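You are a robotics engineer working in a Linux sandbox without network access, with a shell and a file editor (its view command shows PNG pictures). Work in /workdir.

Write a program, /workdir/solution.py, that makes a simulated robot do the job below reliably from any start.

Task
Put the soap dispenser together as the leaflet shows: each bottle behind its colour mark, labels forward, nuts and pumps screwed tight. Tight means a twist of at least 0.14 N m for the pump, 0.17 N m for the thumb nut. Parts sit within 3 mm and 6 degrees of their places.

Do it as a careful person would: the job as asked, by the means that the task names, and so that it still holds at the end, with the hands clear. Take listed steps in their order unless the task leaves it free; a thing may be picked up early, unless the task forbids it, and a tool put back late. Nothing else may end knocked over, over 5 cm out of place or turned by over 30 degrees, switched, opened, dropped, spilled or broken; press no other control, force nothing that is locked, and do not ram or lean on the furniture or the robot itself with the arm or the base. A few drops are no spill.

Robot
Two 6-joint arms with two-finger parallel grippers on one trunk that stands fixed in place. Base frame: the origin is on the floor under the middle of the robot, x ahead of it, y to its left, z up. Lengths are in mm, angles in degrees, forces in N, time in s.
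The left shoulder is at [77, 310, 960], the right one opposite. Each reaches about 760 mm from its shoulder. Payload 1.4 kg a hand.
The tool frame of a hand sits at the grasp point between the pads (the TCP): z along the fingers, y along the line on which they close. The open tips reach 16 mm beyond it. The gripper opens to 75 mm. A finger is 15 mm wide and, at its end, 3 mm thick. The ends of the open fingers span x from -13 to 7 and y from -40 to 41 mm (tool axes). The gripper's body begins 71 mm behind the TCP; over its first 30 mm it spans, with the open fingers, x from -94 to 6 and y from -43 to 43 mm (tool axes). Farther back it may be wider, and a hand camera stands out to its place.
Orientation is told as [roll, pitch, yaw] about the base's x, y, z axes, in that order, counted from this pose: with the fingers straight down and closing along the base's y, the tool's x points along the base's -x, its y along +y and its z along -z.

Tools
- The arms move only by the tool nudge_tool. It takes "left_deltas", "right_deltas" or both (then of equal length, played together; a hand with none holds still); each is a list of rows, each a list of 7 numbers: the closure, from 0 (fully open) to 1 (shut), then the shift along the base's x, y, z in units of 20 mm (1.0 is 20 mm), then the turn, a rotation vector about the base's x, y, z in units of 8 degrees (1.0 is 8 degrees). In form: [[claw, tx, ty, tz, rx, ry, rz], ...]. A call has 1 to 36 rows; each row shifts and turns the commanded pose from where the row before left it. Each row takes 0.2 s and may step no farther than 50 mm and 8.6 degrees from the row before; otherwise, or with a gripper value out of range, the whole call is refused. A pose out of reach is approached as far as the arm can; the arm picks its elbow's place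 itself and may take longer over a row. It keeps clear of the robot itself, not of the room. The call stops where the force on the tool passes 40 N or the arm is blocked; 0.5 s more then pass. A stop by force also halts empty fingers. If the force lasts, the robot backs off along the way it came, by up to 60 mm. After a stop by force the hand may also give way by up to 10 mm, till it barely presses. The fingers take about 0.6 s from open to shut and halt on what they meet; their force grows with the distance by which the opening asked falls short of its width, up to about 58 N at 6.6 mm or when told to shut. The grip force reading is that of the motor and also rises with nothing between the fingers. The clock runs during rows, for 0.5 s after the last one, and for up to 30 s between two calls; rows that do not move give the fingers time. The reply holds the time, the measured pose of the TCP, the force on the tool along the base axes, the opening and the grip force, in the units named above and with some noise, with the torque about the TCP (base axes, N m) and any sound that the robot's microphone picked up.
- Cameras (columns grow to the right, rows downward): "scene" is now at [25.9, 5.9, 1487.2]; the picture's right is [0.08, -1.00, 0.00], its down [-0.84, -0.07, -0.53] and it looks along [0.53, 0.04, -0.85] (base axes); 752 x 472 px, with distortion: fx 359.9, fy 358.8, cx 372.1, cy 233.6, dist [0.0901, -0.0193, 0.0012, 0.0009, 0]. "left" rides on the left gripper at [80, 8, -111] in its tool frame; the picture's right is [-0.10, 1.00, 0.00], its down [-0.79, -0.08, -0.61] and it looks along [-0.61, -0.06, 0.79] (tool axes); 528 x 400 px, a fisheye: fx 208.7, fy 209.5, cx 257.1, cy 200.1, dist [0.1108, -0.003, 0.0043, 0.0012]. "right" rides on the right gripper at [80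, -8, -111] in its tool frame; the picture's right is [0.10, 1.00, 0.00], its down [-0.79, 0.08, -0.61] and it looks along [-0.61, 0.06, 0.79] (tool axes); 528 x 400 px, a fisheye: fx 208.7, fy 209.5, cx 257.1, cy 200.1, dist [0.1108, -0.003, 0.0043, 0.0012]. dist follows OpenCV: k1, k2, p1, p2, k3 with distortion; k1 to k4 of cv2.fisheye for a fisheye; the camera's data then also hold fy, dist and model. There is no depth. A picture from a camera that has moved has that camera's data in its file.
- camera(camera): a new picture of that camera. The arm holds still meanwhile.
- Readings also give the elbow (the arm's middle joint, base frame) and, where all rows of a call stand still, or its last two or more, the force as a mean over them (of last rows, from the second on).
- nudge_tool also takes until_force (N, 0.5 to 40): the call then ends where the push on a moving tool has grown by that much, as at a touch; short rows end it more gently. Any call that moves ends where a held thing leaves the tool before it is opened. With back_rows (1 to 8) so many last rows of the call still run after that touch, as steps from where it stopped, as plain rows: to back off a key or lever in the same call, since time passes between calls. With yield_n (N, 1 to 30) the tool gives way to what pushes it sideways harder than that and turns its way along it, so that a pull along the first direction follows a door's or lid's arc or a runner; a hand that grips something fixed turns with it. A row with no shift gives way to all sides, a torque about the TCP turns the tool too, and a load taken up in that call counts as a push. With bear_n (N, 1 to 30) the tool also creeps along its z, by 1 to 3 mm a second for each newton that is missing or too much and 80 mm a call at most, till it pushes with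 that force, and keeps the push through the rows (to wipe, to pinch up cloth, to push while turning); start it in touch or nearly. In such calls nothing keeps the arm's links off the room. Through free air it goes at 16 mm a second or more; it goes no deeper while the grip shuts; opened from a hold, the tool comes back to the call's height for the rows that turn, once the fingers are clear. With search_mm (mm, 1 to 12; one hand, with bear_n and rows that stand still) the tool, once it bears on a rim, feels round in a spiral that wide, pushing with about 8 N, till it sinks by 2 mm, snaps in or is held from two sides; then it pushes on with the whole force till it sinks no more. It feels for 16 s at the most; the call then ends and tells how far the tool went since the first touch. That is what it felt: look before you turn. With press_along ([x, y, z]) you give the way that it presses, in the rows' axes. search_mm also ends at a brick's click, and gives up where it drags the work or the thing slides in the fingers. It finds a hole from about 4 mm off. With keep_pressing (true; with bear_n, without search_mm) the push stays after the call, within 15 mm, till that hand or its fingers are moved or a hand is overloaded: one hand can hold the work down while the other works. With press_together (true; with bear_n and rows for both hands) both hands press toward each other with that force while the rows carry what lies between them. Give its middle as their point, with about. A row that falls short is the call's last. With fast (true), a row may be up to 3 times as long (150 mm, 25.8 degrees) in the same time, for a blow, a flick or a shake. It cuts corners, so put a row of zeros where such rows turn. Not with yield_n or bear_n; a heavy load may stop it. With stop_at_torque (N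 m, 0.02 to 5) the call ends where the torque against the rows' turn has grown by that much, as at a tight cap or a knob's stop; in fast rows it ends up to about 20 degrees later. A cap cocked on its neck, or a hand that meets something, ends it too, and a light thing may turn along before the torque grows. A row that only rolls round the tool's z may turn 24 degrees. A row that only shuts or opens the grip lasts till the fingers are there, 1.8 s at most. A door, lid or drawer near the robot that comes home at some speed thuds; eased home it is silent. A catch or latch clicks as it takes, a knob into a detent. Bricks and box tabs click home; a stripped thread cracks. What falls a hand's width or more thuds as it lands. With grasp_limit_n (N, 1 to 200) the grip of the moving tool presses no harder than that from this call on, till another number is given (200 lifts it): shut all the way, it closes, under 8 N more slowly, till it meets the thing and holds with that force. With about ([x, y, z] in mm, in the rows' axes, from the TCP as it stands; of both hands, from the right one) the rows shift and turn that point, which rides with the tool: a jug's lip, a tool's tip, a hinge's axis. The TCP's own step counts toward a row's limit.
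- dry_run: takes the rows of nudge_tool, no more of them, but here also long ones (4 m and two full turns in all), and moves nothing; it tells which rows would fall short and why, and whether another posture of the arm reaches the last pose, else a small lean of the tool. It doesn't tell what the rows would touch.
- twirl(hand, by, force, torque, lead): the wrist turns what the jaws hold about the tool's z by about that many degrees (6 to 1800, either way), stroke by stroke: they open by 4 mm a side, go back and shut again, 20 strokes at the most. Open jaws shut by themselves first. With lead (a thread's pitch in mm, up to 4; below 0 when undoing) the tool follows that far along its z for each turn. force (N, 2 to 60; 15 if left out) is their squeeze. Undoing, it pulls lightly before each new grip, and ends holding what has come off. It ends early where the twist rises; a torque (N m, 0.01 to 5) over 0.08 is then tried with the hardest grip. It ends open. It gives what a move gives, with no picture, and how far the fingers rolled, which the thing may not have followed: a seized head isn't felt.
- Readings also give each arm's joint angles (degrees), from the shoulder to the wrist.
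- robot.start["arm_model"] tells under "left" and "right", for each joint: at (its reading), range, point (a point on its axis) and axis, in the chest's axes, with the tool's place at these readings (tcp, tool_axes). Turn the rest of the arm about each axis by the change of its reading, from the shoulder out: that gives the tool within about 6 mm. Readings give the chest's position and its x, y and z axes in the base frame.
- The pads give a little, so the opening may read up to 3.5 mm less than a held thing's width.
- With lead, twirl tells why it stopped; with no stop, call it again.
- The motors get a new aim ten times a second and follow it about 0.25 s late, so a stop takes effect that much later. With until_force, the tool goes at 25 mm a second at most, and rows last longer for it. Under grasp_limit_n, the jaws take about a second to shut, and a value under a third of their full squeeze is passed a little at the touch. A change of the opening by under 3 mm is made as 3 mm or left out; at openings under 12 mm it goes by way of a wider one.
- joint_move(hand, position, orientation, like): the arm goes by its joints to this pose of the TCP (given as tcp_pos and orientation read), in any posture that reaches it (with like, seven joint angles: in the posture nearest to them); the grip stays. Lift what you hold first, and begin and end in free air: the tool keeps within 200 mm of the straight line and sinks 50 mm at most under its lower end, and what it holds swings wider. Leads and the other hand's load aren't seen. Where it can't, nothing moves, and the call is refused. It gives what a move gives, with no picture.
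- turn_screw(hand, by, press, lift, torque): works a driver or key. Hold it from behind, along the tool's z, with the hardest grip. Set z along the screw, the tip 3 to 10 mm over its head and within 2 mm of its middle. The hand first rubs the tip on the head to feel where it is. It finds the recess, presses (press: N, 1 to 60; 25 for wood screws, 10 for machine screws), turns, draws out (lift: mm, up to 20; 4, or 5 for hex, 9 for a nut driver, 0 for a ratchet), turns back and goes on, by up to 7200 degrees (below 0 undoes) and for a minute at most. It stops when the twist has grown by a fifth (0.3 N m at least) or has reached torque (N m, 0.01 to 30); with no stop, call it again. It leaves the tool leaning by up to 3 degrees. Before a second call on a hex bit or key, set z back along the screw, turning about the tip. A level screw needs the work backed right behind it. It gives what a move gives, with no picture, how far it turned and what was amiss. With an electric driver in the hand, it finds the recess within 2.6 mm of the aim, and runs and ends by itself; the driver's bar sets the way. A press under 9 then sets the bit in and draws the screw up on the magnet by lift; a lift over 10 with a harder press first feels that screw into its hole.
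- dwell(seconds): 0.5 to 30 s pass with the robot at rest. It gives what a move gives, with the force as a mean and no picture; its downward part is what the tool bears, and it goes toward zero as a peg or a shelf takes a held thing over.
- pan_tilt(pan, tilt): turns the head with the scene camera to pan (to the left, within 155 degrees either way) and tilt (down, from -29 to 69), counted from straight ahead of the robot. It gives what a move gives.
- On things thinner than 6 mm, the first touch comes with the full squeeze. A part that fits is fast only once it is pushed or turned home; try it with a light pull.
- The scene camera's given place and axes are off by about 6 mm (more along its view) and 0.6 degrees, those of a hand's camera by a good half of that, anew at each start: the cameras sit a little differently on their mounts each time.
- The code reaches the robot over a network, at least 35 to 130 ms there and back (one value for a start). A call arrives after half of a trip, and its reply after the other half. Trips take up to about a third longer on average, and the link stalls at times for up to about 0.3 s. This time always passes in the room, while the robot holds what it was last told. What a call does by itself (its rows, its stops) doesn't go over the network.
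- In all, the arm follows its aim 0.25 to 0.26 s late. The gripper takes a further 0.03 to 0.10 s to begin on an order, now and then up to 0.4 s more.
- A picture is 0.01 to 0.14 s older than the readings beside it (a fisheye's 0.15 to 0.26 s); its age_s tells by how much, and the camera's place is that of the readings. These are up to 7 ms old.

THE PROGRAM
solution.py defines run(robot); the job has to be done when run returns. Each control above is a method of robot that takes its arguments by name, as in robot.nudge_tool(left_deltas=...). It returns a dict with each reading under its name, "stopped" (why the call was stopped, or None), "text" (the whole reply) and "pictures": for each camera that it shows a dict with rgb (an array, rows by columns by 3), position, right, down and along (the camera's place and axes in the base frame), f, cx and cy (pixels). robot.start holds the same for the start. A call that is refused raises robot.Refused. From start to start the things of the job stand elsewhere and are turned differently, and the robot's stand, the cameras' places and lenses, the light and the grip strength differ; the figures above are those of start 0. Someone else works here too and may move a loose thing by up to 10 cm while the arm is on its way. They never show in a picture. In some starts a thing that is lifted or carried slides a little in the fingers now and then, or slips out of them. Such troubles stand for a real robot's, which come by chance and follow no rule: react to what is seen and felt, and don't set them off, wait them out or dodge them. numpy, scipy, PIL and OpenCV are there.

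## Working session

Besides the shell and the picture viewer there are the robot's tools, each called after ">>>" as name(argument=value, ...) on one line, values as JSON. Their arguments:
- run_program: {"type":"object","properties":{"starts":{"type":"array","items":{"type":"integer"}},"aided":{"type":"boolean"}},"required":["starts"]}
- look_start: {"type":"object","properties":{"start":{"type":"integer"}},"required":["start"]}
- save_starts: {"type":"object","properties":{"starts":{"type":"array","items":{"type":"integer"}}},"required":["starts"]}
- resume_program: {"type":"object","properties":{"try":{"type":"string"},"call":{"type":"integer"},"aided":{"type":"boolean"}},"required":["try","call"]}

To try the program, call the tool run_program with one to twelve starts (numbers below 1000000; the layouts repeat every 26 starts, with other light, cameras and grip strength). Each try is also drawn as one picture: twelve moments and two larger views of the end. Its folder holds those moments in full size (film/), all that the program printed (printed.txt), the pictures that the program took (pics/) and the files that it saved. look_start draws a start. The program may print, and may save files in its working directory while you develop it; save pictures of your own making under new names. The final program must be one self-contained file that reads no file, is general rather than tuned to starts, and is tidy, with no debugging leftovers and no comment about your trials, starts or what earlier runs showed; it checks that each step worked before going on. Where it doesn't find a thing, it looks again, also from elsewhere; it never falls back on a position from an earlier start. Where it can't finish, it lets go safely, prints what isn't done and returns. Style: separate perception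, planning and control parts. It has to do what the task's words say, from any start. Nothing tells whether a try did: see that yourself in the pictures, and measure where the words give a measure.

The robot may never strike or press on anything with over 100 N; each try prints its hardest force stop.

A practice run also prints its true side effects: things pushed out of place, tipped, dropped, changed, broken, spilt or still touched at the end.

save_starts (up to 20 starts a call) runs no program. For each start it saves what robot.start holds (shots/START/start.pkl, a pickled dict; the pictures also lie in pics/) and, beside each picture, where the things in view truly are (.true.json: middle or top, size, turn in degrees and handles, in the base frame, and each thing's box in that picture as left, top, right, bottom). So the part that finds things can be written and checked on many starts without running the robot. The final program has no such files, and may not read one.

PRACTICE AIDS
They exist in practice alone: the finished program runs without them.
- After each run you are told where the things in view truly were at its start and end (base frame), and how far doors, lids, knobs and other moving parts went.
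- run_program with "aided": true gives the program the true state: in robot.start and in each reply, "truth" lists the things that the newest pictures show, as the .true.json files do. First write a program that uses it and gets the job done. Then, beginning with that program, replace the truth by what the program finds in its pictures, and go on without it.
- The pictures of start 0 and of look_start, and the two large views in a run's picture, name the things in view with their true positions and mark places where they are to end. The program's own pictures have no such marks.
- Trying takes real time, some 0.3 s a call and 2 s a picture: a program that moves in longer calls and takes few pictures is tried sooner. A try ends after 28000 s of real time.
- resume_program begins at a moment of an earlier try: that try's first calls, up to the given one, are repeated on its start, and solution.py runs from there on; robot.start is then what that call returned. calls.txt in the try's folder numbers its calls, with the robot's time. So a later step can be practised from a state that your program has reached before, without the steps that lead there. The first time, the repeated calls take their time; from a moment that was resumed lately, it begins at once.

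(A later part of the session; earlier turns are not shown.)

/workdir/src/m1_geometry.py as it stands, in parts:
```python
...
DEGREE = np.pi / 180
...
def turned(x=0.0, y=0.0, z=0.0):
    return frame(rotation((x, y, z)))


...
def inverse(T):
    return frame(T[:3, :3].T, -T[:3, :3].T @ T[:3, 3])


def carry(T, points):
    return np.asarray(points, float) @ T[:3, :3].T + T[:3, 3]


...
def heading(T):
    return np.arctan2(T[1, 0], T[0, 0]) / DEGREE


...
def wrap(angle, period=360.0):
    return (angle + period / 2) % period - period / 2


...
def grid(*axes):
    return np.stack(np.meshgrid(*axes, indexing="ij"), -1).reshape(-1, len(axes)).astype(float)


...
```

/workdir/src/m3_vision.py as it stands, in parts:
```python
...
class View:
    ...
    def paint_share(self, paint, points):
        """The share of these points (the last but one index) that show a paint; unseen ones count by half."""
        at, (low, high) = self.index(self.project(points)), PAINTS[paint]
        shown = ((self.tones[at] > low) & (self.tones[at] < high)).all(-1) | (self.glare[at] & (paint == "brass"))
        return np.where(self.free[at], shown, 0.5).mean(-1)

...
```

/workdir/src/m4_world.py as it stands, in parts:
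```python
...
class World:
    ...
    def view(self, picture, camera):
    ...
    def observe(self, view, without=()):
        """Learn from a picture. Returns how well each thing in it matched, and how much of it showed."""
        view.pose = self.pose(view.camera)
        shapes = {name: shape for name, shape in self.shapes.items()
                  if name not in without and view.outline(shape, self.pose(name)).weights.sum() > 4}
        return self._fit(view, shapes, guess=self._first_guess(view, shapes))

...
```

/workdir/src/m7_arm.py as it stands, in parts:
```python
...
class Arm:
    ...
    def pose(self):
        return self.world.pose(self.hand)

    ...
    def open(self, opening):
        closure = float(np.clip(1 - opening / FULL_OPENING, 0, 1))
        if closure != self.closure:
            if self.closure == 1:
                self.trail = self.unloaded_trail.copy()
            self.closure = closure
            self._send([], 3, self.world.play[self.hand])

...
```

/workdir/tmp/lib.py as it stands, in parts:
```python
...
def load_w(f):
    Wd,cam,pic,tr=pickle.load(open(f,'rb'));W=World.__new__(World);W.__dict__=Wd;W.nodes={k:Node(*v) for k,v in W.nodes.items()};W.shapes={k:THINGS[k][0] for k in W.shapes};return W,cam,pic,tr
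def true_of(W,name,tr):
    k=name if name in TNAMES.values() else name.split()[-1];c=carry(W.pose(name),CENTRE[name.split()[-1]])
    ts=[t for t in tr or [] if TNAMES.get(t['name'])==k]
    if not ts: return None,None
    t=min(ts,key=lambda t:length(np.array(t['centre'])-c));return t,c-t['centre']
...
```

```bash
cd /workdir; cat src/m3_vision.py; cat src/m4_world.py
```

```text
# ==================================================================================================
# Perception: pictures
# ==================================================================================================

GAMMA = 2.2
CLEAR_EDGE = 0.035        # the contrast at which an edge counts by half
PAINTS = {                # ranges of log brightness against the picture's median, log red / green, log blue / green
    "orange": ((-9, 0.55, -9), (9, 9, -0.9)), "green": ((-9, -9, -9), (9, -0.4, -0.4)),
    "white": ((-0.6, -0.15, -0.5), (9, 0.32, 0.12)), "grey": ((-1.2, -0.25, -0.26), (9, 0.25, 0.28)),
    "brass": ((-1.5, -0.15, -9), (9, 0.95, -0.52)), "black": ((-99, -9, -9), (-0.8, 9, 9))}
Outline = namedtuple("Outline", "points pixels normals weights share")


def picture_pose(picture):
    u, _, v = np.linalg.svd(np.array([picture["right"], picture["down"], picture["along"]], float).T)
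    return frame(u @ v, picture["position"])


def colour_cast(tones):
    """The tint of light and camera, taken from the least warm surfaces in a picture."""
    tints = tones[tones[:, 0] > -1.5][::7, 1:]
    order = np.argsort(tints[:, 0] - tints[:, 1])
    return np.median(tints[order[len(order) // 20:len(order) // 4]], 0)


class View:
    """One picture with its lens, its edges and the pose that its camera is believed to have."""

    def __init__(self, picture, camera):
        self.camera, self.pose = camera, picture_pose(picture)
        self.focal = np.array([picture["f"], picture["fy"]])
        self.centre = np.array([picture["cx"], picture["cy"]])
        self.lens, self.fisheye = [float(k) for k in picture["dist"]], picture["model"] == "fisheye"
        self.light = cv2.GaussianBlur((picture["rgb"].astype(np.float32) / 255) ** GAMMA, (0, 0), 0.6)
        self.valid = np.zeros(self.light.shape[:2], np.uint8)
        self.valid[3:-3, 3:-3] = 1
        if self.fisheye:
            rows, columns = np.indices(self.valid.shape)
            self.valid[np.hypot(columns - self.centre[0], rows - self.centre[1]) > 1.25 * self.focal[0]] = 0
        self.free = self.valid.copy()
        red, green, blue = cv2.split(self.light)
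        grey, self.glare = (red + green + blue) / 3, np.minimum(red, green) > 0.9
        self.middle = np.median(grey[self.valid > 0])
        self.gain = 1 / GAMMA / self.middle / (cv2.GaussianBlur(grey, (0, 0), 1) / self.middle + 0.08) ** 0.77
        channels = np.dstack([grey, 1.2 * (red - blue), 1.6 * green - 0.8 * (red + blue)])
        self.slopes = [cv2.Sobel(channels, cv2.CV_32F, *way, ksize=3) / 8 for way in ((1, 0), (0, 1))]
        red, green, blue = cv2.split(self.light + 0.01 * self.middle)
        self.tones = np.log(np.dstack([grey / self.middle + 0.01, red / green, blue / green]))
        self.tones[..., 1:] -= colour_cast(self.tones[self.valid > 0])
        self._edge_maps = {}

    def cover(self, fingers):
        """Blind the view where the gripper is; the fingers' corners are given in the base frame."""
        hand = np.zeros_like(self.free)
        for corners in fingers:
            corners = np.insert(corners, 4, 1.6 * corners[4] - 0.6 * corners[5], 0)
            shares = np.linspace(0, 1, 4)[None, :, None]
            rim = corners[:, None] * (1 - shares) + np.roll(corners, -1, 0)[:, None] * shares
            cv2.fillPoly(hand, [np.rint(self.project(rim.reshape(-1, 3))).astype(np.int32)], 1)
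        hand[int(min(self.project(corners[3])[1] for corners in fingers)) - 2:] = 1
        self.free = self.valid & (1 - cv2.dilate(hand, np.ones((7, 7), np.uint8)))

    def through_lens(self, points):
        """Pixels of points in the camera's own frame."""
        x, y, z = points[..., 0], points[..., 1], points[..., 2]
        k = self.lens
        if self.fisheye:
            off = np.sqrt(x * x + y * y) + 1e-9
            angle = np.arctan2(off, z)
            s = angle * angle
            scale = angle * (1 + s * (k[0] + s * (k[1] + s * (k[2] + s * k[3])))) / off
            x, y = x * scale, y * scale
        else:
            x, y = x / np.maximum(z, 1e-3), y / np.maximum(z, 1e-3)
            s = np.minimum(x * x + y * y, 4)
            scale = 1 + s * (k[0] + s * (k[1] + s * k[4]))
            x, y = (x * scale + 2 * k[2] * x * y + k[3] * (s + 2 * x * x),
                    y * scale + 2 * k[3] * x * y + k[2] * (s + 2 * y * y))
        return np.stack([x, y], -1) * self.focal + self.centre

    def project(self, points):
        return self.through_lens((points - self.pose[:3, 3]) @ self.pose[:3, :3])

    def pixel_size(self, point):
        return length(point - self.pose[:3, 3]) / self.focal[0]

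    def index(self, pixels):
        rows, columns = self.valid.shape
        return (np.clip(pixels[..., 1] + 0.5, 0, rows - 1).astype(int),
                np.clip(pixels[..., 0] + 0.5, 0, columns - 1).astype(int))

    @staticmethod
    def sample(image, pixels, order=cv2.INTER_LINEAR):
        return cv2.remap(image, pixels.astype(np.float32), None, order)

    def paint_share(self, paint, points):
        """The share of these points (the last but one index) that show a paint; unseen ones count by half."""
        at, (low, high) = self.index(self.project(points)), PAINTS[paint]
        shown = ((self.tones[at] > low) & (self.tones[at] < high)).all(-1) | (self.glare[at] & (paint == "brass"))
        return np.where(self.free[at], shown, 0.5).mean(-1)

    def unhidden(self, points, others):
        shown = np.ones(len(points), bool)
        for shape, pose in others:
            into = inverse(pose)
            shown &= ~shape.hides(carry(into, self.pose[:3, 3]), carry(into, points))
        return shown

    def outline(self, shape, pose, others=(), region=None):
        """A part's visible edge samples (points in its own frame), with the share of it in sight."""
        local, tangents, weights = shape.edges(carry(inverse(pose), self.pose[:3, 3]))
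        points = carry(pose, local)
        pixels = self.project(points)
        along = (self.project(points + 0.1 * tangents @ pose[:3, :3].T) - pixels) / 0.1
        stretch = length(along) + 1e-12
        keep = stretch * self.pixel_size(points) > 0.25
        weights = weights * np.minimum(1, stretch * shape.spacing / 2.5)
        whole = weights[keep].sum() + 1e-9
        keep &= (self.free if region is None else region)[self.index(pixels)] > 0
        keep &= (points - self.pose[:3, 3]) @ self.pose[:3, 2] > 0
        keep[keep] = self.unhidden(points[keep], others)
        normals = along[:, ::-1] * (-1, 1) / stretch[:, None]
        return Outline(local[keep], pixels[keep], normals[keep], weights[keep], weights[keep].sum() / whole)

    def edges_near(self, outline, reach, region):
        """For each sample, the offsets and strengths of the four best edges across it."""
        steps = np.arange(-reach - 1, reach + 1.01, 0.5)
        normals = outline.normals[:, None]
        tangents = normals[..., ::-1] * (1, -1)
        pixels = outline.pixels[:, None] + steps[:, None] * normals
        gx, gy = (sum(self.sample(slope, pixels + aside * tangents, cv2.INTER_CUBIC) for aside in (-1, 0, 1)) / 3
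                  for slope in self.slopes)
        across = length(gx * normals[..., :1] + gy * normals[..., 1:])
        along = length(gx * tangents[..., :1] + gy * tangents[..., 1:])[:, 1:-1]
        before, here, after, pixels = across[:, :-2], across[:, 1:-1], across[:, 2:], pixels[:, 1:-1]
        peak = (here > before) & (here >= after) & (region[self.index(pixels)] > 0)
        offsets = steps[1:-1] + peak * 0.25 * (before - after) / np.minimum(before - 2 * here + after, -1e-9)
        contrast = np.maximum(here - 1.2 * along, 0) * self.sample(self.gain, pixels)
        strengths = peak * contrast ** 2 / (contrast ** 2 + CLEAR_EDGE ** 2)
        best = np.argsort(-strengths, 1)[:, :4]
        return np.take_along_axis(offsets, best, 1), np.take_along_axis(strengths, best, 1)

    def edge_maps(self, spread):
        """For twelve directions, how much an edge within so many pixels stands out from the clutter."""
        if spread not in self._edge_maps:
            maps, (gx, gy) = [], self.slopes
            disc = cv2.getStructuringElement(cv2.MORPH_ELLIPSE, (2 * spread + 1,) * 2)
            for angle in np.arange(12) * np.pi / 12:
                c, s = np.float32(np.cos(angle)), np.float32(np.sin(angle))
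                contrast = np.maximum(length(gx * c + gy * s) - 2 * length(gy * c - gx * s), 0) * self.gain
                strength = contrast ** 2 / (contrast ** 2 + CLEAR_EDGE ** 2) * self.free
                strength = cv2.GaussianBlur(cv2.dilate(strength, disc), (0, 0), 0.5 + 0.4 * spread)
                maps.append((strength - 0.6 * cv2.blur(strength, (6 * spread + 9,) * 2)) * self.free)
            self._edge_maps[spread] = np.array(maps)
        return self._edge_maps[spread]

    def edge_score(self, pixels, normals, weights, spread):
        """How well each of many placings (the first index of pixels) of an outline meets edges."""
        directions = np.rint(np.arctan2(normals[:, 1], normals[:, 0]) / np.pi * 12).astype(int) % 12
        return self.edge_maps(spread)[(directions, *self.index(pixels))] @ weights / weights.sum()

    def pixel_slopes(self, points, normals):
        """Pixels moved along each normal for a millimetre along each base axis."""
        ahead, behind = (self.project(points[:, None] + step * AXES) for step in (0.05, -0.05))
        return ((ahead - behind) * normals[:, None]).sum(2) / 0.1

    def aimed(self, points, normals, weights, span):
        """The camera pose, within so many degrees of the believed one, that best puts points on edges."""
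        local = carry(inverse(self.pose), points)
        ahead = local.mean(0) / length(local.mean(0))
        right = np.cross(AXES[1], ahead) / length(np.cross(AXES[1], ahead))
        steps = np.arange(-np.ceil(span / 0.7), span / 0.7 + 1) * 0.7
        swings = np.array([rotation(a * right + b * np.cross(ahead, right)) for a in steps for b in steps])
        trials = []
        for closer in (-12, 0, 12) if span > 4 else (0,):
            for roll in (-5, -2.5, 0, 2.5, 5) if span > 4 else (0,):
                turns = swings @ rotation(roll * ahead)
                scores = self.edge_score(self.through_lens((local - closer * ahead) @ turns), normals, weights, 2)
                trials.append((scores.max(), frame(turns[scores.argmax()], closer * ahead)))
        return self.pose @ max(trials, key=lambda trial: trial[0])[1]


# ==================================================================================================
# Perception: where everything is
# ==================================================================================================

# Means and spreads of an arm's errors. Five rows go by joint: offset, sag per N m, backlash, scale
# error per 50 degrees, and a rest that changes with posture. The last is the pose of its mounting.
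ARM_MEANS = np.array([[0, 0, 0, 0, 0, 0], [0, 0.1, -0.05, 0.3, 0.5, -1.0],
                      [-0.16, -0.07, -0.04, -0.07, -0.15, -0.21], [0, -0.3, 0, 0, 0, -0.07],
                      [0, 0, 0, 0, 0, 0], [0, -1.5, -1.5, 0, -1.0, 0]])
ARM_SPREADS = np.array([[1.0, 1.2, 1.5, 2.0, 2.0, 2.0], [0, 0.15, 0.25, 0.6, 1.2, 0.6],
                        [0.04, 0.04, 0.04, 0.04, 0.04, 0.05], [0.15, 0.5, 0.3, 0.5, 0.6, 0.1],
                        [0.07, 0.07, 0.09, 0.12, 0.14, 0.14], [9, 3, 3, 0.25, 0.3, 0.3]])
MID_POSTURE = np.array([0, 15, 100, 55, 0, 0])
HAND_CAMERA_SPREAD = (3.5, 2.5, 3.5, 0.35, 0.35, 0.35)
SCENE_CAMERA_SPREAD = (6, 6, 10, 0.6, 0.6, 0.6)
DOUBTFUL = 0.3            # an outline that meets edges less than this is left out of a fit

Node = namedtuple("Node", "parent home slots")
Match = namedtuple("Match", "quality share weakest")


def spread_on_plane(shift, yaw):
    return np.array([shift, shift, 0, 0, 0, yaw], float)


def turn_columns(points, axes):
    """The twists (about the base origin) of one degree round each of these axes."""
    return np.vstack([np.cross(points, axes).T * DEGREE, axes.T])


def offset_frame(home, offset):
    return frame(rotation(offset[3:]) @ home[:3, :3], home[:3, 3] + offset[:3])


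class World:
    """A tree of frames whose errors share one Kalman filter.

    The roots are the base (None) and the two tools ("left", "right"). A part hangs on the base,
    on the holder once it is fitted, or on a tool while it is held.
    """

    def __init__(self, start):
        self.state, self.covariance = np.zeros(0), np.zeros((0, 0))
        self.nodes, self.shapes = {}, {}
        self.arm_slots, self.joints, self.play, self.openings = {}, {}, {}, {}
        for hand in SIDE:
            self.arm_slots[hand] = self._allot(36)
            self._reset(self.arm_slots[hand], ARM_MEANS.ravel(), ARM_SPREADS.ravel())
            tool = read_pose(start, hand)
            self.joints[hand], self.play[hand] = joints_at(hand, tool), np.zeros(6)
            self.openings[hand] = start[hand + "_gripper_width"]
            mount = inverse(tool) @ picture_pose(start["pictures"][hand])
            self.put(hand + " camera", mount, HAND_CAMERA_SPREAD, hand)
            self.put(hand + " fingers", frame(), np.zeros(6), hand)

    def copy(self):
        other = copy.copy(self)
        other.__dict__ = {name: value.copy() for name, value in self.__dict__.items()}
        return other

    def _allot(self, count):
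        self.state, self.covariance = np.pad(self.state, (0, count)), np.pad(self.covariance, (0, count))
        return np.arange(len(self.state) - count, len(self.state))

    def _reset(self, slots, values, spreads):
        self.state[slots] = values
        self.covariance[slots] = self.covariance[:, slots] = 0
        self.covariance[slots, slots] = np.square(spreads)

    # ---- frames

    def put(self, name, pose, spread, parent=None, shape=None):
        """Believe anew that a thing has this pose in its parent's frame."""
        slots = self.nodes[name].slots if name in self.nodes else self._allot(6)
        self.nodes[name] = Node(parent, pose, slots)
        self._reset(slots, 0, spread)
        if shape is not None:
            self.shapes[name] = shape

    def loosen(self, name, spread):
        self.displace(name, 0, np.diag(spread))

    def displace(self, name, offset, doubts):
        """Believe that a thing has moved by this offset, give or take any mix of these further offsets."""
        slots = self.nodes[name].slots
        self.state[slots] += offset
        self.covariance[np.ix_(slots, slots)] += doubts.T @ doubts

    def forget(self, name):
        self.shapes.pop(name, None)

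    def parent(self, name):
        return self.nodes[name].parent

    def held(self, hand):
        return next((name for name in self.shapes if self.parent(name) == hand), None)

    def pose(self, name, within=None):
        if within is not None:
            return inverse(self.pose(within)) @ self.pose(name)
        if name is None:
            return frame()
        if name in SIDE:
            return self.true_links(name, self.joints[name], self.play[name])[-1] @ TOOL
        node = self.nodes[name]
        return self.pose(node.parent) @ offset_frame(node.home, self.state[node.slots])

    def jacobian(self, name):
        """The twist of a frame, about the base origin, for a unit of each state."""
        if name is None:
            return np.zeros((6, len(self.state)))
        if name in SIDE:
            J, slots = self.jacobian(None), self.arm_slots[name]
            joints, play = self.joints[name], self.play[name]
            columns = turn_columns(*joint_axes(self.true_links(name, joints, play)))
            J[:, slots[:30]] = np.hstack([columns * row for row in self._factors(name, joints, play)])
            J[:, slots[30:]] = np.hstack([np.eye(6, 3), turn_columns(shoulder(name), AXES)])
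            return J
        node = self.nodes[name]
        J, axes = self.jacobian(node.parent), self.pose(node.parent)[:3, :3]
        J[:3, node.slots[:3]] = axes
        J[:, node.slots[3:]] = turn_columns(self.pose(name)[:3, 3], axes.T)
        return J

    def relative_jacobian(self, name, other, point):
        J = self.jacobian(name) - self.jacobian(other)
        J[:3] += np.cross(J[3:].T, point).T * DEGREE
        return J

    def doubt(self, name, other):
        """Standard deviations of one frame's pose against another's, along and about the base axes."""
        J = self.relative_jacobian(name, other, self.pose(name)[:3, 3])
        return np.sqrt(np.maximum(np.diag(J @ self.covariance @ J.T), 0))

    # ---- arms

    @staticmethod
    def _factors(hand, joints, play):
        return np.array([np.ones(6), weight_torques(link_frames(hand, joints)), play,
                         (joints - MID_POSTURE) / 50, np.ones(6)])

    def _joint_errors(self, hand, joints, play):
        return (self.state[self.arm_slots[hand][:30]].reshape(5, 6) * self._factors(hand, joints, play)).sum(0)

    def _mounting(self, hand):
        home = moved(*shoulder(hand))
        return offset_frame(home, self.state[self.arm_slots[hand][30:]]) @ inverse(home)

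    def true_links(self, hand, joints, play):
        mounting = self._mounting(hand)
        return [mounting @ T for T in link_frames(hand, joints + self._joint_errors(hand, joints, play))]

    def motor_joints(self, hand, pose, play=np.zeros(6)):
        """The joint readings at which the tool truly has this pose."""
        joints = true = joints_at(hand, inverse(self._mounting(hand)) @ pose)
        for _ in range(3):
            joints = true - self._joint_errors(hand, joints, play)
        return joints

    def arm_moved(self, hand, joints, play, opening):
        travel = length(joints - self.joints[hand]) + 2 * length(play - self.play[hand])
        kept, slots = np.exp(-travel / 40), self.arm_slots[hand][24:30]
        self.state[slots] *= kept
        self.covariance[slots] *= kept
        self.covariance[:, slots] *= kept
        self.covariance[slots, slots] += (1 - kept ** 2) * ARM_SPREADS[4] ** 2
        self.joints[hand], self.play[hand], self.openings[hand] = joints, play, opening

    # ---- pictures

    def doubt_camera(self, camera):
        """Allow for a camera aiming somewhat off where it is believed to."""
        hand = self.parent(camera)
        slots = self.arm_slots[hand][24:30] if hand else self.nodes[camera].slots[3:]
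        self.covariance[slots, slots] += 0.5 ** 2

    def view(self, picture, camera):
        view = View(picture, camera + " camera")
        if camera not in SIDE and (view.camera not in self.nodes
                                   or abs(self.nodes[view.camera].home - view.pose)[:3, :3].max() > 0.01):
            self.put(view.camera, view.pose, SCENE_CAMERA_SPREAD)
        view.pose = self.pose(view.camera)
        if camera in SIDE:
            self._fit(view, {camera + " fingers": finger_shape(camera, self.openings[camera])}, region=view.valid)
            view.cover([carry(self.pose(camera), corners) for corners in finger_corners(camera, self.openings[camera])])
        return view

    def solids(self, *without):
        things = [(shape, self.pose(name)) for name, shape in self.shapes.items() if name not in without]
        return [(DECK, frame()), *things]

    def observe(self, view, without=()):
        """Learn from a picture. Returns how well each thing in it matched, and how much of it showed."""
        view.pose = self.pose(view.camera)
        shapes = {name: shape for name, shape in self.shapes.items()
                  if name not in without and view.outline(shape, self.pose(name)).weights.sum() > 4}
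        return self._fit(view, shapes, guess=self._first_guess(view, shapes))

    def adjust(self, view, name):
        """Fit one thing, which is nearly where it is believed to be."""
        return self._fit(view, {name: self.shapes[name]}).get(name, Match(0.0, 0.0, 0.0))

    def _first_guess(self, view, shapes):
        """Where the camera's aim is too uncertain for a local fit, search for it."""
        names = [name for name in shapes if self.parent(name) not in SIDE]
        if not names:
            return None
        span = min(self.doubt(name, view.camera)[:3].max() / view.pixel_size(self.pose(name)[:3, 3])
                   for name in names) / view.focal[0] / DEGREE * 3
        outlines = [view.outline(shapes[name], self.pose(name), self.solids(name)) for name in names]
        points = np.vstack([carry(self.pose(name), o.points) for name, o in zip(names, outlines)])
        if span < 1.2 or len(points) < 40:
            return None
        some = slice(None, None, 1 + len(points) // 400)
        aimed = view.aimed(points[some], np.vstack([o.normals for o in outlines])[some],
                           np.concatenate([o.weights for o in outlines])[some], min(span, 9))
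        change, middle = view.pose @ inverse(aimed), points.mean(0)
        J = np.mean([self.relative_jacobian(name, view.camera, middle) for name in names], 0)
        spread = J @ self.covariance @ J.T + np.diag([1, 1, 1, 1.5, 1.5, 1.5]) ** 2
        twist = np.r_[carry(change, middle) - middle, turn_vector(change)]
        return self.state + self.covariance @ J.T @ np.linalg.solve(spread, twist)

    def _fit(self, view, shapes, guess=None, region=None):
        """An iterated Kalman update on the outlines' distances from edges, from coarse to fine."""
        region = view.free if region is None else region
        prior, covariance, matches = self.state, self.covariance, {}
        self.state = prior if guess is None else guess
        for blur in (4, 2.5, 1.5, 1, 0.7):
            view.pose = self.pose(view.camera)
            outlines = {name: view.outline(shape, self.pose(name), self.solids(name) if name in self.shapes else (),
                                           region) for name, shape in shapes.items()}
            outlines = {name: o for name, o in outlines.items() if len(o.points) > 5}
            edges = {name: view.edges_near(o, int(np.ceil(2.5 * blur)), region) for name, o in outlines.items()}
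            for _ in range(3 if outlines else 0):
                view.pose = self.pose(view.camera)
                size = 6 * len(outlines)
                J, information, pull = np.zeros((size, len(prior))), np.zeros((size, size)), np.zeros(size)
                for i, (name, outline) in enumerate(outlines.items()):
                    at, pose = slice(6 * i, 6 * i + 6), self.pose(name)
                    J[at] = self.relative_jacobian(name, view.camera, pose[:3, 3])
                    information[at, at], pull[at], matches[name] = edge_evidence(view, pose, outline, *edges[name], blur)
                gain = self.covariance @ J.T @ np.linalg.inv(np.eye(size) + information @ J @ self.covariance @ J.T)
                self.state = prior + gain @ (pull + information @ J @ (self.state - prior))
                covariance = self.covariance - gain @ information @ J @ self.covariance
        self.covariance = (covariance + covariance.T) / 2
        view.pose = self.pose(view.camera)
        return matches


def edge_evidence(view, pose, outline, offsets, strengths, blur):
    """What the edges near an outline say of a part's twist: information, pull, and the match's quality."""
    points = carry(pose, outline.points)
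    offsets = offsets - ((view.project(points) - outline.pixels) * outline.normals).sum(1)[:, None]
    votes = strengths * np.exp(-0.5 * (offsets / blur) ** 2)
    total = votes.sum(1)
    weights = outline.weights * total / (total + 0.15)
    quality = weights.sum() / outline.weights.sum()
    met, whole = (outline.normals.T * w @ outline.normals + 0.01 * np.eye(2) for w in (weights, outline.weights))
    match = Match(quality, outline.share, np.linalg.eigvals(np.linalg.solve(whole, met)).real.min())
    weights = weights / (1 + blur ** 2) * (quality > DOUBTFUL)
    slopes = view.pixel_slopes(points, outline.normals)
    rows = np.hstack([slopes, np.cross(points - pose[:3, 3], slopes) * DEGREE])
    information = rows.T @ (rows * weights[:, None])
    pull = 1.3 * rows.T @ (weights * (votes * offsets).sum(1) / (total + 1e-9))
    # The model's own errors do not average out over the samples: they set a floor, most of all in depth.
    middle = points.mean(0)
    sight, size = middle - view.pose[:3, 3], length(points - middle).mean() + 2
    floor = 0.2 * view.pixel_size(middle)
    noise = np.diag([floor] * 3 + [floor / size / DEGREE] * 3) ** 2
    noise[:3, :3] += np.outer(sight, sight) * (0.8 * floor / size) ** 2
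    damping = np.linalg.inv(np.eye(6) + information @ noise)
    return damping @ information, damping @ pull, match
```

```bash
cd /workdir; cat src/m5_finder.py; grep -n -i -B1 -A8 "def pump\|PUMP" src/m2_shapes.py | head -90
```

```text
# ==================================================================================================
# Perception: finding things and reading labels
# ==================================================================================================

FOUND = 0.5               # the least rating at which a thing counts as found
GONE, CONFIRMED = 0.32, 0.47      # the likeness below which a thing has gone, and above which it is surely there
WORK_AREA = ((180, -460), (660, 680))
LABEL_LINES = grid(np.linspace(-13, 13, 14), [-BOTTLE_HALF], [51.0, 57.7, 64.5])   # above, on and below the bold text
Sighting = namedtuple("Sighting", "rating pose")

# The angles by which a fallen part may be tipped, and the turns about its own axis that put another side down.
STANCES = {"bottle": ((22, 45, 68, 90, 108), (0,)), "nut": (range(30, 181, 30), (0,)),
           "pump": ((25, 50, 75, 90, 105), (0, 90, 180, 270)),
           "plate": ((10, 20, 30, 45), (0, 90)), "pan": ((15, 30, 90, 165, 180), (0, 90))}
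STRAY = 165.0             # how far a part may have got from where it was last known to be
LOOSE, KEPT_VIEW_SPREAD = (4, 4, 4, 5, 5, 5), (1, 1, 1, 0.2, 0.2, 0.2)


def scan(views, spreads, shape, poses, shifts):
    """Try an outline at each pose with each shift. Returns each pose's best sighting, the best first."""
    sightings, everywhere = [], np.ones(np.max([view.free.shape for view in views], 0), np.uint8)
    for pose in poses:
        patches = carry(pose, shape.patches) + shifts[:, None]
        paint = np.mean([view.paint_share(shape.paint, patches) for view in views], 0)
        tried, scores = shifts[paint > 0.55], 0.2 * paint[paint > 0.55]
        if len(tried):
            for view, spread in zip(views, spreads):
                outline = view.outline(shape, pose, region=everywhere)
                if len(outline.points) > 5:
                    some = slice(None, None, 1 + len(outline.points) * len(views) // 130)
                    pixels = view.project(carry(pose, outline.points[some]) + tried[:, None])
                    scores += view.edge_score(pixels, outline.normals[some], outline.weights[some], spread) / len(views)
            sightings.append(Sighting(scores.max(), moved(*tried[scores.argmax()]) @ pose))
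    return best_first(sightings)


def best_first(sightings):
    return sorted(sightings, key=lambda sighting: -sighting.rating)


def alike(shape, a, b, shift, turn):
    return length(a[:3, 3] - b[:3, 3]) < shift and abs(wrap(heading(a) - heading(b), shape.period)) < turn


def ground(world, point):
    """The height of the board or the table under a point."""
    for name in world.shapes:
        if name.endswith("board") and (abs(carry(inverse(world.pose(name)), point)[:2]) - BOARD[:2]).max() < 8:
            return TABLE + BOARD[2]
    return TABLE


def is_over_holder(world, pose):
    return "holder" in world.shapes and (abs(carry(inverse(world.pose("holder")), pose[:3, 3])[:2]) < BASE[:2]).all()


def upright_sightings(world, view, shape, height):
    """Search the work area for an upright thing. Without a height, it stands on the ground."""
    low, high = np.array(WORK_AREA, float)
    step, size = 3 * view.pixel_size(np.r_[(low + high) / 2, TABLE + 40]), length(shape.rows[:, :2]).max()
    counts = np.ceil((high - low) / min(14 * step, 2 * size)).astype(int)
    half = (high - low) / counts / 2
    tiles = grid(*(np.linspace(a + h, b - h, count) for a, b, h, count in zip(low, high, half, counts)))
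    shifts = grid(*(np.linspace(-h, h, 2 + int(2 * h / step)) for h in half), [0])
    yaw_step = min(15.0, 1.7 * step / size / DEGREE)
    yaws = np.linspace(0, shape.period, int(np.ceil(shape.period / yaw_step)), endpoint=False)
    poses = [upright(x, y, height or ground(world, (x, y, TABLE)), yaw) for x, y in tiles for yaw in yaws]
    sightings = scan([view], [2], shape, poses, shifts)
    if height:
        return sightings
    return [Sighting(rating, grounded(world, view, pose)) for rating, pose in sightings[:200]]


def grounded(world, view, pose):
    """A pose slid along its line of sight to the height of the ground."""
    ray = pose[:3, 3] - view.pose[:3, 3]
    return moved(*ray * (ground(world, pose[:3, 3]) - pose[2, 3]) / ray[2]) @ pose


def is_vacant(world, name, pose):
    """Whether no other thing of some height is known to stand where this pose would put a thing."""
    if name.endswith("board"):
        others = [other for other in world.shapes if other.endswith("board") and other != name]
        return all(length(world.pose(other)[:2, 3] - pose[:2, 3]) > 2 * BOARD[0] for other in others)
    patches = carry(pose, THINGS[name][0].patches)
    if name in NUTS and "orange bottle" in world.shapes:      # its neck looks much like a nut
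        if length(patches - carry(world.pose("orange bottle"), (0, 0, BOTTLE_TOP))).mean() < 22:
            return False
    return all(shape.gap(carry(inverse(other), patches)).mean() > 2 for shape, other in world.solids(name))


def find(world, view, name, refuted):
    """Look for an upright thing in a picture, and believe the best sighting. Returns whether there was one.

    The first height is the likeliest. Poses at which a closer look did not show it come last.
    """
    view.pose = world.pose(view.camera)
    (shape, heights), poses = THINGS[name], []
    for rank, height in enumerate(heights):
        distinct = []
        for _, pose in upright_sightings(world, view, shape, height):
            if not any(alike(shape, pose, other, 14, 25) for other in distinct) and is_vacant(world, name, pose):
                distinct.append(pose)
                if len(distinct) == 6:
                    break
        poses += [(0.8 ** rank, pose) for pose in distinct]
    best = Sighting(0.0, None)
    for odds, pose in poses:
        trial = world.copy()
        trial.put(name, pose, spread_on_plane(8, 6 if shape.period > 1 else 0), None, shape)
        quality, share, _ = trial.adjust(view, name)
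        paint = view.paint_share(shape.paint, carry(trial.pose(name), shape.patches))
        rating = quality * min(1.0, 0.4 + share) * min(1.0, 0.3 + paint)
        if rating > FOUND and is_vacant(world, name, trial.pose(name)):
            rating *= odds * 0.5 ** any(alike(shape, trial.pose(name), other, 12, 15) for other in refuted)
            best = max(best, Sighting(rating, trial.pose(name)), key=lambda sighting: sighting.rating)
    if best.pose is not None:
        world.put(name, best.pose, spread_on_plane(10, 6 if shape.period > 1 else 0), None, shape)
        world.adjust(view, name)
        if name in PARTS and best.pose[2, 3] < TABLE + 1:         # it may stand on a board that has been missed
            world.loosen(name, (6, 6, 6, 0, 0, 0))
    view.pose = world.pose(view.camera)
    return best.pose is not None


def likeness(world, view, name, match):
    """How much a picture looks like a thing where that is believed to be, by its outline and its paint."""
    shape = world.shapes[name]
    paint = view.paint_share(shape.paint, carry(world.pose(name), shape.patches))
    return (match.quality + match.weakest) / 2 + 0.1 * (paint - 0.5)


def spreads_for(views, point, slack):
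    """So many millimetres at a point, as whole pixels of each view."""
    return [int(np.clip(round(slack / view.pixel_size(point)), 1, 5)) for view in views]


def stray_sightings(world, views, name, place):
    """Search round a place for a part in any stance, on the ground or on top of other things."""
    shape, (tips, spins) = THINGS[name][0], STANCES[family(name)]
    size = length(shape.points - shape.middle).max()
    step = np.clip(size / 5, 4, 10)
    yaws = np.arange(0, 360, min(30, 1.4 * step / size / DEGREE))
    stances = [turned(z=yaw) for yaw in yaws[yaws < shape.period]]
    stances += [turned(z=yaw) @ turned(x=tip) @ turned(z=spin) for tip in tips for spin in spins for yaw in yaws]
    stances = [stance @ moved(*-shape.middle) for stance in stances]
    stances = [moved(z=-carry(stance, shape.points)[:, 2].min()) @ stance for stance in stances]
    across = np.arange(-STRAY / 3, STRAY / 3, step)
    shifts, sightings = grid(across, across, np.arange(0, 136, 9)), []
    for tile in grid([-1, 0, 1], [-1, 0, 1], [0]) * STRAY * 2 / 3 + (*place[:2], TABLE):
        gaps = [other.gap(carry(inverse(pose), tile + shifts)) for other, pose in world.solids(name)]
        sightings += scan(views, spreads_for(views, tile, step / 2), shape, [moved(*tile) @ stance for stance in stances],
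                          shifts[np.min([shifts[:, 2], *gaps], 0) < 14])
    return best_first(sightings)


def climbed(views, shape, sighting):
    """A sighting made better by ever smaller turns and shifts."""
    levers = np.array([length(np.cross(shape.points - shape.middle, axis)).mean() for axis in AXES])
    for slack in (4.5, 4.5, 3, 3, 2):
        turns = [np.zeros(3), *(sense * turn for turn in np.diag(slack / levers / DEGREE) for sense in (-1, 1))]
        poses = [sighting.pose @ about(shape.middle, turned(*turn)) for turn in turns]
        spreads = spreads_for(views, sighting.pose[:3, 3], slack)
        sighting = (scan(views, spreads, shape, poses, slack * grid(*[[-1, 0, 1]] * 3)) or [sighting])[0]
    return sighting


def laid_flat(world, shape, pose):
    """A pose turned so that the part's axis is upright or level, and let down onto the ground."""
    axis, middle = np.cross(AXES[2], pose[:3, 2]), carry(pose, shape.middle)
    tip = np.arctan2(length(axis), pose[2, 2]) / DEGREE
    pose = about(middle, turned(*-wrap(tip, 90) * axis / (length(axis) + 1e-9))) @ pose
    lowest = pose[2, 3] if tip < 45 else carry(pose, shape.rows[:, :3])[:, 2].min()
    return moved(z=ground(world, middle) - lowest) @ pose


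def fitted(world, views, name, pose, spread, bonus=0.0):
    """A part's pose fitted to pictures that were taken earlier, rated by how much they look like it."""
    trial, likenesses, shares = world.copy(), [], []
    trial.put(name, pose, spread, None, THINGS[name][0])
    for view in map(copy.copy, views * 2):
        trial.put(view.camera, view.pose, KEPT_VIEW_SPREAD)
        match = trial.adjust(view, name)
        likenesses.append(likeness(trial, view, name, match))
        shares.append(match.share)
    last = slice(len(views), None)
    return Sighting(np.dot(likenesses[last], shares[last]) / (sum(shares[last]) + 0.3) + bonus, trial.pose(name))


def find_stray(world, views, name, place):
    """The best sighting, in several pictures, of a part that has fallen or been moved near a place.

    Lying flat on the ground is likelier than any other stance, and counts for a little more.
    """
    shape, solids = THINGS[name][0], world.solids(name)
    landmarks = shape.points if shape.period > 1 else shape.middle + np.outer((-25, 25), AXES[2])

    def likeliest(sightings, count, slack):
        """The best ones that differ from each other and that rest on something without passing through it."""
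        chosen = []
        for sighting in best_first(sightings):
            marks = carry(sighting.pose, landmarks)
            if (len(chosen) < count and all(length(marks - other).mean() > 2 * slack for other, _ in chosen)
                    and -slack < clearance(carry(sighting.pose, shape.points), solids) < slack + 5
                    and is_vacant(world, name, sighting.pose)):
                chosen.append((marks, sighting))
        return [sighting for _, sighting in chosen]

    sightings = [climbed(views, shape, sighting) for sighting in likeliest(stray_sightings(world, views, name, place), 50, 9)]
    sightings = [fitted(world, views, name, pose, LOOSE) for _, pose in likeliest(sightings, 8, 6)]
    poses = [pose for _, pose in likeliest(sightings, 3, 6)]
    if poses and shape.period == 1:       # a small round part looks much the same in every stance
        stances = [turned(), turned(x=180), *(turned(z=yaw) @ turned(x=90) for yaw in range(0, 360, 20))]
        poses += [frame(stance[:3, :3], carry(poses[0], shape.middle)) @ moved(*-shape.middle) for stance in stances]
    bonus = 0.06 if shape.period == 1 else 0.02
    sightings += [fitted(world, views, name, laid_flat(world, shape, pose), spread_on_plane(3, 6), bonus) for pose in poses]
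    sightings = likeliest(sightings, 1, 5)
    if name == "pan" and sightings and sightings[0].pose[2, 2] < 0:       # only its ribs tell which side is up
        sightings.append(fitted(world, views, name, sightings[0].pose @ about((0, 0, 9.6), turned(x=180)), LOOSE, 0.2))
    if name in world.nodes:               # it may not have moved at all
        sightings.append(fitted(world, views, name, world.pose(name), LOOSE))
    return best_first([*sightings, Sighting(0.0, None)])[0]


def follow_slide(world, view, name):
    """Allow for a held part having slid down or swung between the pads, if that fits clearly better."""
    hand, shape = world.parent(name), world.shapes[name]
    down = -world.pose(hand)[2, :3] * (1, 0, 1)
    lever = world.pose(name, hand)[:3, 3] - (0, 0, 9)
    ways = np.array([[*down / max(length(down), 0.1), 0, 0, 0], [*np.cross(AXES[1], lever) * DEGREE, *AXES[1]]])

    def supposing(amounts, spread):
        trial = world.copy()
        trial.displace(name, np.dot(amounts, ways), spread * ways)
        return trial

    def glance(amounts):
        outline = view.outline(shape, supposing(amounts, 0).pose(name))
        return view.edge_score(outline.pixels, outline.normals, outline.weights, 1) if len(outline.points) else 0

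    def rating(amounts, spread):
        trial = supposing(amounts, spread)
        match = trial.adjust(view, name)
        rated = likeness(trial, view, name, match) * match.share ** 0.3 - 0.002 * length(np.array(amounts))
        view.pose = world.pose(view.camera)
        return rated

    guesses = sorted(grid([0, 3, 6, 9, 12], np.arange(-12, 13, 4)), key=glance)[-4:]
    best, amounts = max((rating(amounts, 2.5), tuple(amounts)) for amounts in [(0, 0), *guesses])
    if best > rating((0, 0), 0.5) + 0.015:
        world.displace(name, np.dot(amounts, ways), 2.5 * ways)
    else:
        world.displace(name, 0, 0.5 * ways)


def label_pixels(view, side, others):
    """Where a bottle's side would show its text, and at how many pixels a millimetre (0 if it is hidden)."""
    points = carry(side, LABEL_LINES)
    pixels = view.project(points)
    if (carry(inverse(side), view.pose[:3, 3])[1] > -BOTTLE_HALF - 10 or not view.free[view.index(pixels)].all()
            or not view.unhidden(points, others).all()):
        return None, 0.0
    pixels = pixels.reshape(-1, 3, 2)
    along, across = pixels[-1, 1] - pixels[0, 1], pixels[7, 2] - pixels[7, 0]
    return pixels, abs(np.linalg.det([along, across])) / max(length(along), 12) / 13.5


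def label_evidence(world, view, name):
    """For each of a bottle's four sides, the log odds that this picture shows the label there."""
    evidence = np.zeros(4)
    for k in range(4):
        pixels, sharpness = label_pixels(view, world.pose(name) @ turned(z=90 * k), world.solids(name))
        if sharpness > 0.2:
            tones = view.sample(view.tones[..., 0], pixels)
            contrast = np.sort((tones[:, 0] + tones[:, 2]) / 2 - tones[:, 1])[3:-3].mean()
            evidence[k] = np.clip((contrast - min(0.25, 0.65 * (sharpness - 0.1))) / 0.03, -5, 5)
    return evidence


def label_odds(evidence):
    odds = np.exp(evidence - evidence.max())
    return odds / odds.sum()


class Watch:
    """Takes the pictures, and keeps the world and what is known of the labels up to date."""

    def __init__(self, robot, world):
        self.robot, self.world = robot, world
        self.labels = {name: np.zeros(4) for name in MARKS}
        self.refuted, self.suspects = {name: [] for name in THINGS}, set()
        self.strays = []          # parts that have left the place where they were last known to be
        self.fixed = set()        # parts that can no longer leave the holder
        self.blanks = {hand: world.copy().view(robot.start["pictures"][hand], hand) for hand in SIDE}

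    def picture(self, camera):
        return self.world.view(self.robot.camera(camera=camera)["pictures"][camera], camera)

    def imagine(self, hand, tool):
        """The view that a hand's camera would have from a tool pose."""
        view = copy.copy(self.blanks[hand])
        view.tool, view.pose = tool, tool @ self.world.pose(hand + " camera", hand)
        return view

    def learn(self, view):
        """Learn from a picture. Returns the things that it confirms, and those that have gone from their places."""
        world = self.world
        before = world.state.copy(), world.covariance.copy()
        matches = world.observe(view)
        standing = [match for name, match in matches.items() if world.parent(name) not in SIDE and match.share > 0.15]
        if standing and np.mean([match.quality for match in standing]) < 0.55:
            world.state, world.covariance = before
            world.doubt_camera(view.camera)
            matches = world.observe(view)
        likenesses = {name: likeness(world, view, name, match) for name, match in matches.items()}
        gone = [name for name in matches if matches[name].share > 0.3 and likenesses[name] < GONE]
        if gone:
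            world.state, world.covariance = before
            world.observe(view, gone)
        confirmed = [name for name in matches if matches[name].share > 0.15 and likenesses[name] > CONFIRMED]
        for name in MARKS.keys() & confirmed:
            weight = 0.5 if view.camera == "scene camera" else 1.0
            self.labels[name] = np.clip(self.labels[name] + weight * label_evidence(world, view, name), -8, 8)
        return confirmed, gone

    def see(self, hand, *expected):
        """Look with a hand's camera. The expected things must not have gone. Returns the things confirmed."""
        view, held = self.picture(hand), self.world.held(hand)
        if held:
            follow_slide(self.world, view, held)
        confirmed, gone = self.learn(view)
        for name in expected:
            if name in gone:
                if self.world.parent(name) not in SIDE:
                    self.suspects.add(name)
                    self.refuted[name].append(self.world.pose(name))
                raise Trouble(f"the {name} is not where it was")
        return confirmed

    def search(self, view, name):
        """Find a thing anew that stands upright."""
        world = self.world
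        if not find(world, view, name, self.refuted[name]):
            return
        if name in MARKS:
            self.labels[name] = np.zeros(4)
        if name.endswith("board"):
            for part in world.shapes.keys() & PARTS:
                if world.pose(part)[2, 3] < ground(world, world.pose(part)[:3, 3]) - 4:
                    world.forget(part)
        if name in PUMPS and "pump board" in world.shapes:
            pose = upright(*world.pose(name)[:3, 3], heading(world.pose("pump board")))
            world.put(name, pose, spread_on_plane(6, 3))
            world.adjust(view, name)

    def search_stray(self, views, name, place):
        """Find a part anew that may lie anyhow near a place. Returns whether it was there."""
        world = self.world
        rating, pose = find_stray(world, views, name, place)
        if rating < CONFIRMED:
            return False
        parent = "holder" if is_over_holder(world, pose) else None
        world.put(name, inverse(world.pose(parent)) @ pose, (2, 2, 1.5, 2, 2, 2), parent, THINGS[name][0])
        if name in MARKS:
            self.labels[name] = np.zeros(4)
        return True

    def lose(self, name):
        """Stop believing that a thing is where it was."""
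        self.world.put(name, self.world.pose(name), np.zeros(6))
        self.world.forget(name)
        if name in PARTS:
            self.strays.append(name)

    def survey(self):
        """Check everything with the head camera, and search for what is missing, except for the strays."""
        world, view = self.world, self.picture("scene")
        gone = self.suspects.union(self.learn(view)[1]) & world.shapes.keys() - self.fixed
        for name in THINGS:
            if name in gone and world.parent(name) not in gone:
                self.lose(name)
        self.suspects.clear()
        for name in THINGS:
            if name not in world.shapes and name not in self.strays:
                self.search(view, name)
        self.learn(view)


15-PAN = (79.7, 19.6, 17.0)
16:COLLAR, COLLAR_TOP, PUMP_TOP, TUBE = 14.8, 20.7, 44.6, 60.0   # counted from the collar's lower rim
17:RAILS, RACK_TOP = 21.0, 81.0                # heights over the table at which plate and pumps wait
18-GOOD_CLEARANCE = 25.0
19-
20-FINGER_LINES = (((7.6, 1.35, 15.8), (8.0, 6.6, -14.5), (8.05, 23.5, -55.2), (7.3, 24.2, -61.6),
21-                 (-42.8, 1.3, -27.0), (-6.35, -0.7, 13.3)),
22-                ((7.5, 2.2, 15.3), (8.15, 7.1, -14.5), (7.5, 22.8, -50.9), (4.5, 25.0, -66.5),
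23-                 (-43.7, 1.7, -28.0), (-3.7, -0.5, 15.1)))
24-
25-
--
205-
206:def pump_shape():
207-    """The nozzle points along -y."""
208-    shape = Shape(2.5, "black", grid([-6, 6], [-6, 6], [6, 12]))
209-    shape.cylinder(0, 0, 2.4, -TUBE, 0, 0.5)
210-    shape.cylinder(0, 0, COLLAR, 0, COLLAR_TOP)
211-    shape.circle(0, 0, COLLAR, 0, 1.0, -1)
212-    shape.circle(0, 0, COLLAR, COLLAR_TOP, 1.0, 1, radius=1.0, crease=0.3)
213-    shape.cylinder(0, 0, 5.0, COLLAR_TOP, 34.7)
214:    shape.cylinder(0, 0, 9.8, 34.7, PUMP_TOP)
215-    shape.circle(0, 0, 9.8, 34.7, 1.0, -1, radius=1.0, crease=0.3)
216:    shape.circle(0, 0, 9.8, PUMP_TOP, 1.0, 1, radius=1.0, crease=0.5)
217-    shape.block(-3.05, 3.05, -25.5, -8.8, 37, 44, radius=0.8, crease=0.3)
218-    return shape
219-
220-
221-def board_shape(rack=False):
222-    patches = grid([-85, 0, 85], [-135, -45, 45, 135], [BOARD[2]])
223-    shape, (x, y, z) = Shape(8, "grey", patches, 360 if rack else 180), BOARD
224-    shape.block(-x, x, -y, y, 0, z, foot=0.5, radius=2.5, crease=0.5)
--
242-MARKS = {"orange bottle": -PITCH, "green bottle": PITCH, "white bottle": 0.0}     # x of each colour mark
243:NUTS, PUMPS = ("first nut", "second nut"), ("first pump", "second pump", "third pump")
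244-THINGS = {                # the shape of each thing and the heights at which it may stand (None: on the ground)
245-    "holder": (holder_shape(), (TABLE,)),
246:    "pump board": (board_shape(rack=True), (TABLE,)),
247-    "bottle board": (board_shape(), (TABLE,)),
248-    "plate": (plate_shape(), (TABLE + RAILS, None)),
249-    "pan": (pan_shape(), (None,)),
250:    **{name: (pump_shape(), (TABLE + RACK_TOP,)) for name in PUMPS},
251-    **{name: (bottle_shape(name.split()[0]), (None,)) for name in MARKS},
252-    **{name: (nut_shape(), (None,)) for name in NUTS}}
253:PARTS = (*MARKS, "plate", *NUTS, *PUMPS, "pan")
254-
255-
256-def family(name):
257-    return name.split()[-1]
258-
259-
260-def clearance(points, solids):
261-    """The least distance of these points from the table and the things on it. Things far off are left out."""
```

```bash
cd /workdir; cat tmp/lib.py; sed -n 1,30p src/m1_geometry.py; grep -h "stroke" runs/040_start*/trace.txt | awk '{print $4, $8}' | sort | uniq -c | sort -k2,2 -k3,3n | tr '\n' ';'
```

```text
import glob,json,pickle,time,sys,os
for _f in sorted(glob.glob('/workdir/src/m*.py')): exec(compile(open(_f).read(),_f,'exec'))
np.set_printoptions(suppress=True,linewidth=200,precision=2)
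def truth(s):
    T={}
    for c in ('scene','left','right'):
        for t in json.load(open(f'/workdir/shots/{s%26}/pics/000_{c}.true.json'))['things']: T[(t['name'],tuple(t['centre']))]=t
    return list(T.values())
def true_poses(tr):
    out={};n={'pump':0,'nut':0}
    for t in tr:
        k={'dispenser holder':'holder','lock plate':'plate','thumb nut':'nut','drip pan':'pan','pump':'pump','bottle board':'bottle board','pump board':'pump board','shampoo refill bottle':'orange bottle','conditioner refill bottle':'white bottle','body wash refill bottle':'green bottle'}.get(t['name'])
        if not k: continue
        T=upright(*t['centre'][:2],t['foot_top_z'][0],t['yaw'])
        if k=='pump': T=T@moved(0,5.5,60)
        if k in n: n[k]+=1;k+=f' {n[k]}'
        out[k]=T
    return out
def shape_of(k):
    return holder_shape() if k=='holder' else board_shape(k[0]=='p') if 'board' in k else bottle_shape(k.split()[0]) if 'bottle' in k else plate_shape() if k=='plate' else pan_shape() if k=='pan' else nut_shape() if 'nut' in k else pump_shape()
def draw(world,view,names=None,sc=2,crop=True,rgb=None,pad=15):
    O=[view.outline(world.shapes[n],world.pose(n),world.solids(n)) for n in names or world.shapes];uv=np.vstack([o.pixels for o in O]);h,w=view.free.shape
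    x0,y0,x1,y1=0,0,w,h
    if crop and len(uv): x0,y0=np.maximum(uv.min(0)-pad,0).astype(int);x1,y1=np.minimum(uv.max(0)+pad,[w,h]).astype(int)
    im=(255*np.clip(view.light/view.middle*.3,0,1)**(1/2.2)*(.6+.4*view.free[...,None])).astype(np.uint8)
    im=cv2.resize(np.ascontiguousarray(im[y0:y1,x0:x1,::-1]),None,fx=sc,fy=sc,interpolation=cv2.INTER_CUBIC)
    for u,v in uv: cv2.circle(im,(int(((u-x0+.5)*sc-.5)*16),int(((v-y0+.5)*sc-.5)*16)),11,(255,0,255),-1,cv2.LINE_AA,4)
    return im
def tile(ims,cols,f='/workdir/tmp/a.png',maxw=1600):
    ims=list(ims);rows=[]
    for i in range(0,len(ims),cols):
        h=max(m.shape[0] for m in ims[i:i+cols]);rows.append(np.hstack([cv2.copyMakeBorder(m,0,h-m.shape[0],0,2,0) for m in ims[i:i+cols]]))
    w=max(r.shape[1] for r in rows);m=np.vstack([cv2.copyMakeBorder(r,0,2,0,w-r.shape[1],0) for r in rows])
    if w>maxw: m=cv2.resize(m,None,fx=maxw/w,fy=maxw/w,interpolation=cv2.INTER_AREA)
    cv2.imwrite(f,m)
def load_world(f):
    W=World.__new__(World);W.__dict__=pickle.load(open(f,'rb')) if isinstance(f,str) else f;W.nodes={k:Node(*v) for k,v in W.nodes.items()};W.shapes={k:shape_of(k) for k in W.shapes};return W
TNAMES={'dispenser holder':'holder','lock plate':'plate','thumb nut':'nut','drip pan':'pan','pump':'pump','bottle board':'bottle board','pump board':'pump board','shampoo refill bottle':'orange bottle','conditioner refill bottle':'white bottle','body wash refill bottle':'green bottle'}
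CENTRE={'holder':(0,0,58),'plate':(0,0,2),'nut':(0,0,7.5),'pan':(0,0,8.5),'pump':(0,-5.5,-7.7),'bottle':(0,0,57),'board':(0,0,4)}
def load_w(f):
    Wd,cam,pic,tr=pickle.load(open(f,'rb'));W=World.__new__(World);W.__dict__=Wd;W.nodes={k:Node(*v) for k,v in W.nodes.items()};W.shapes={k:THINGS[k][0] for k in W.shapes};return W,cam,pic,tr
def true_of(W,name,tr):
    k=name if name in TNAMES.values() else name.split()[-1];c=carry(W.pose(name),CENTRE[name.split()[-1]])
    ts=[t for t in tr or [] if TNAMES.get(t['name'])==k]
    if not ts: return None,None
    t=min(ts,key=lambda t:length(np.array(t['centre'])-c));return t,c-t['centre']
def load_s(f):
    Wd,vs,n,place,tr,rating,pose=pickle.load(open(f,'rb'));W=World.__new__(World);W.__dict__=Wd;W.nodes={k:Node(*v) for k,v in W.nodes.items()};W.shapes={k:THINGS[k][0] for k in W.shapes}
    views=[]
    for pic,cam,P,free in vs:
        v=View(pic,cam);v.pose=P;v.free=free;views.append(v)
    return W,views,n,place,tr,rating,pose
"""Put the soap dispenser together.

The file has four parts: geometry, perception, control and planning. Lengths are in mm, angles
in degrees, and a pose is a 4 x 4 matrix.

Perception matches outline models of the parts to the pictures. One Kalman filter holds the
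parts' poses together with the errors of both arms and all three cameras, so every picture also
calibrates the robot. Control moves the soft arms with their joint friction allowed for. Planning
picks grasps and places within reach, goes through the leaflet's steps and checks each of them.
"""
import contextlib
import copy
import itertools
from collections import namedtuple

import cv2
import numpy as np


class Trouble(Exception):
    """A step did not work out."""


# ==================================================================================================
# Geometry
# ==================================================================================================

AXES = np.eye(3)
DEGREE = np.pi / 180

      4 left 215.0;     15 left 225.0;    184 left 230.0;     28 left 235.0;     68 left 240.0;     72 left 245.0;     20 right 230.0;
```

```bash
cd /workdir; cat > tmp/nz3.py <<'E'
exec(open('/workdir/tmp/lib.py').read())
import re
from scipy.ndimage import gaussian_filter1d
TIP=grid([-1.5,0,1.5],[-23.5,-21,-18.5],[40.5])
rows=[]
for d in sorted(glob.glob('/workdir/runs/040_start*'))[:12]+sorted(glob.glob('/workdir/runs/041_start*')):
    L=open(d+'/trace.txt').read().split('\n');seen=set()
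    for i,l in enumerate(L):
        m=re.match(r'\s*(\d+).* (\w+ pump) on holder T',l)
        if not m or 'see l' not in L[i-1] or i%2: continue
        n,name=int(m.group(1)),m.group(2)
        W,cam,pic,tr=load_w(d+'/w_%04d.pkl'%n)
        if W.pose('left')[2,3]<W.pose(name)[2,3]+50: continue
        v=W.view(pic,cam);W.observe(v)
        t,_=true_of(W,name,tr);h,_=true_of(W,'holder',tr)
        if t is None or h is None: continue
        true=wrap(t['yaw']-h['yaw']);est=heading(W.pose(name,'holder'))
        yaws=np.arange(0,360,2)
        pts=np.array([carry(W.pose(name)@turned(z=y-est),TIP) for y in yaws])
        sc=v.paint_share('black',pts)
        c=carry(inverse(W.pose(name)@turned(z=true-est)),v.pose[:3,3]);off=np.arctan2(c[0],-c[1])/DEGREE
        rows.append((d[-11:],n,true,est,off,sc))
pickle.dump(rows,open('/workdir/tmp/nz3.pkl','wb'));print(len(rows))
E
OMP_NUM_THREADS=1 timeout 550 python3 tmp/nz3.py
```

```text
211
```

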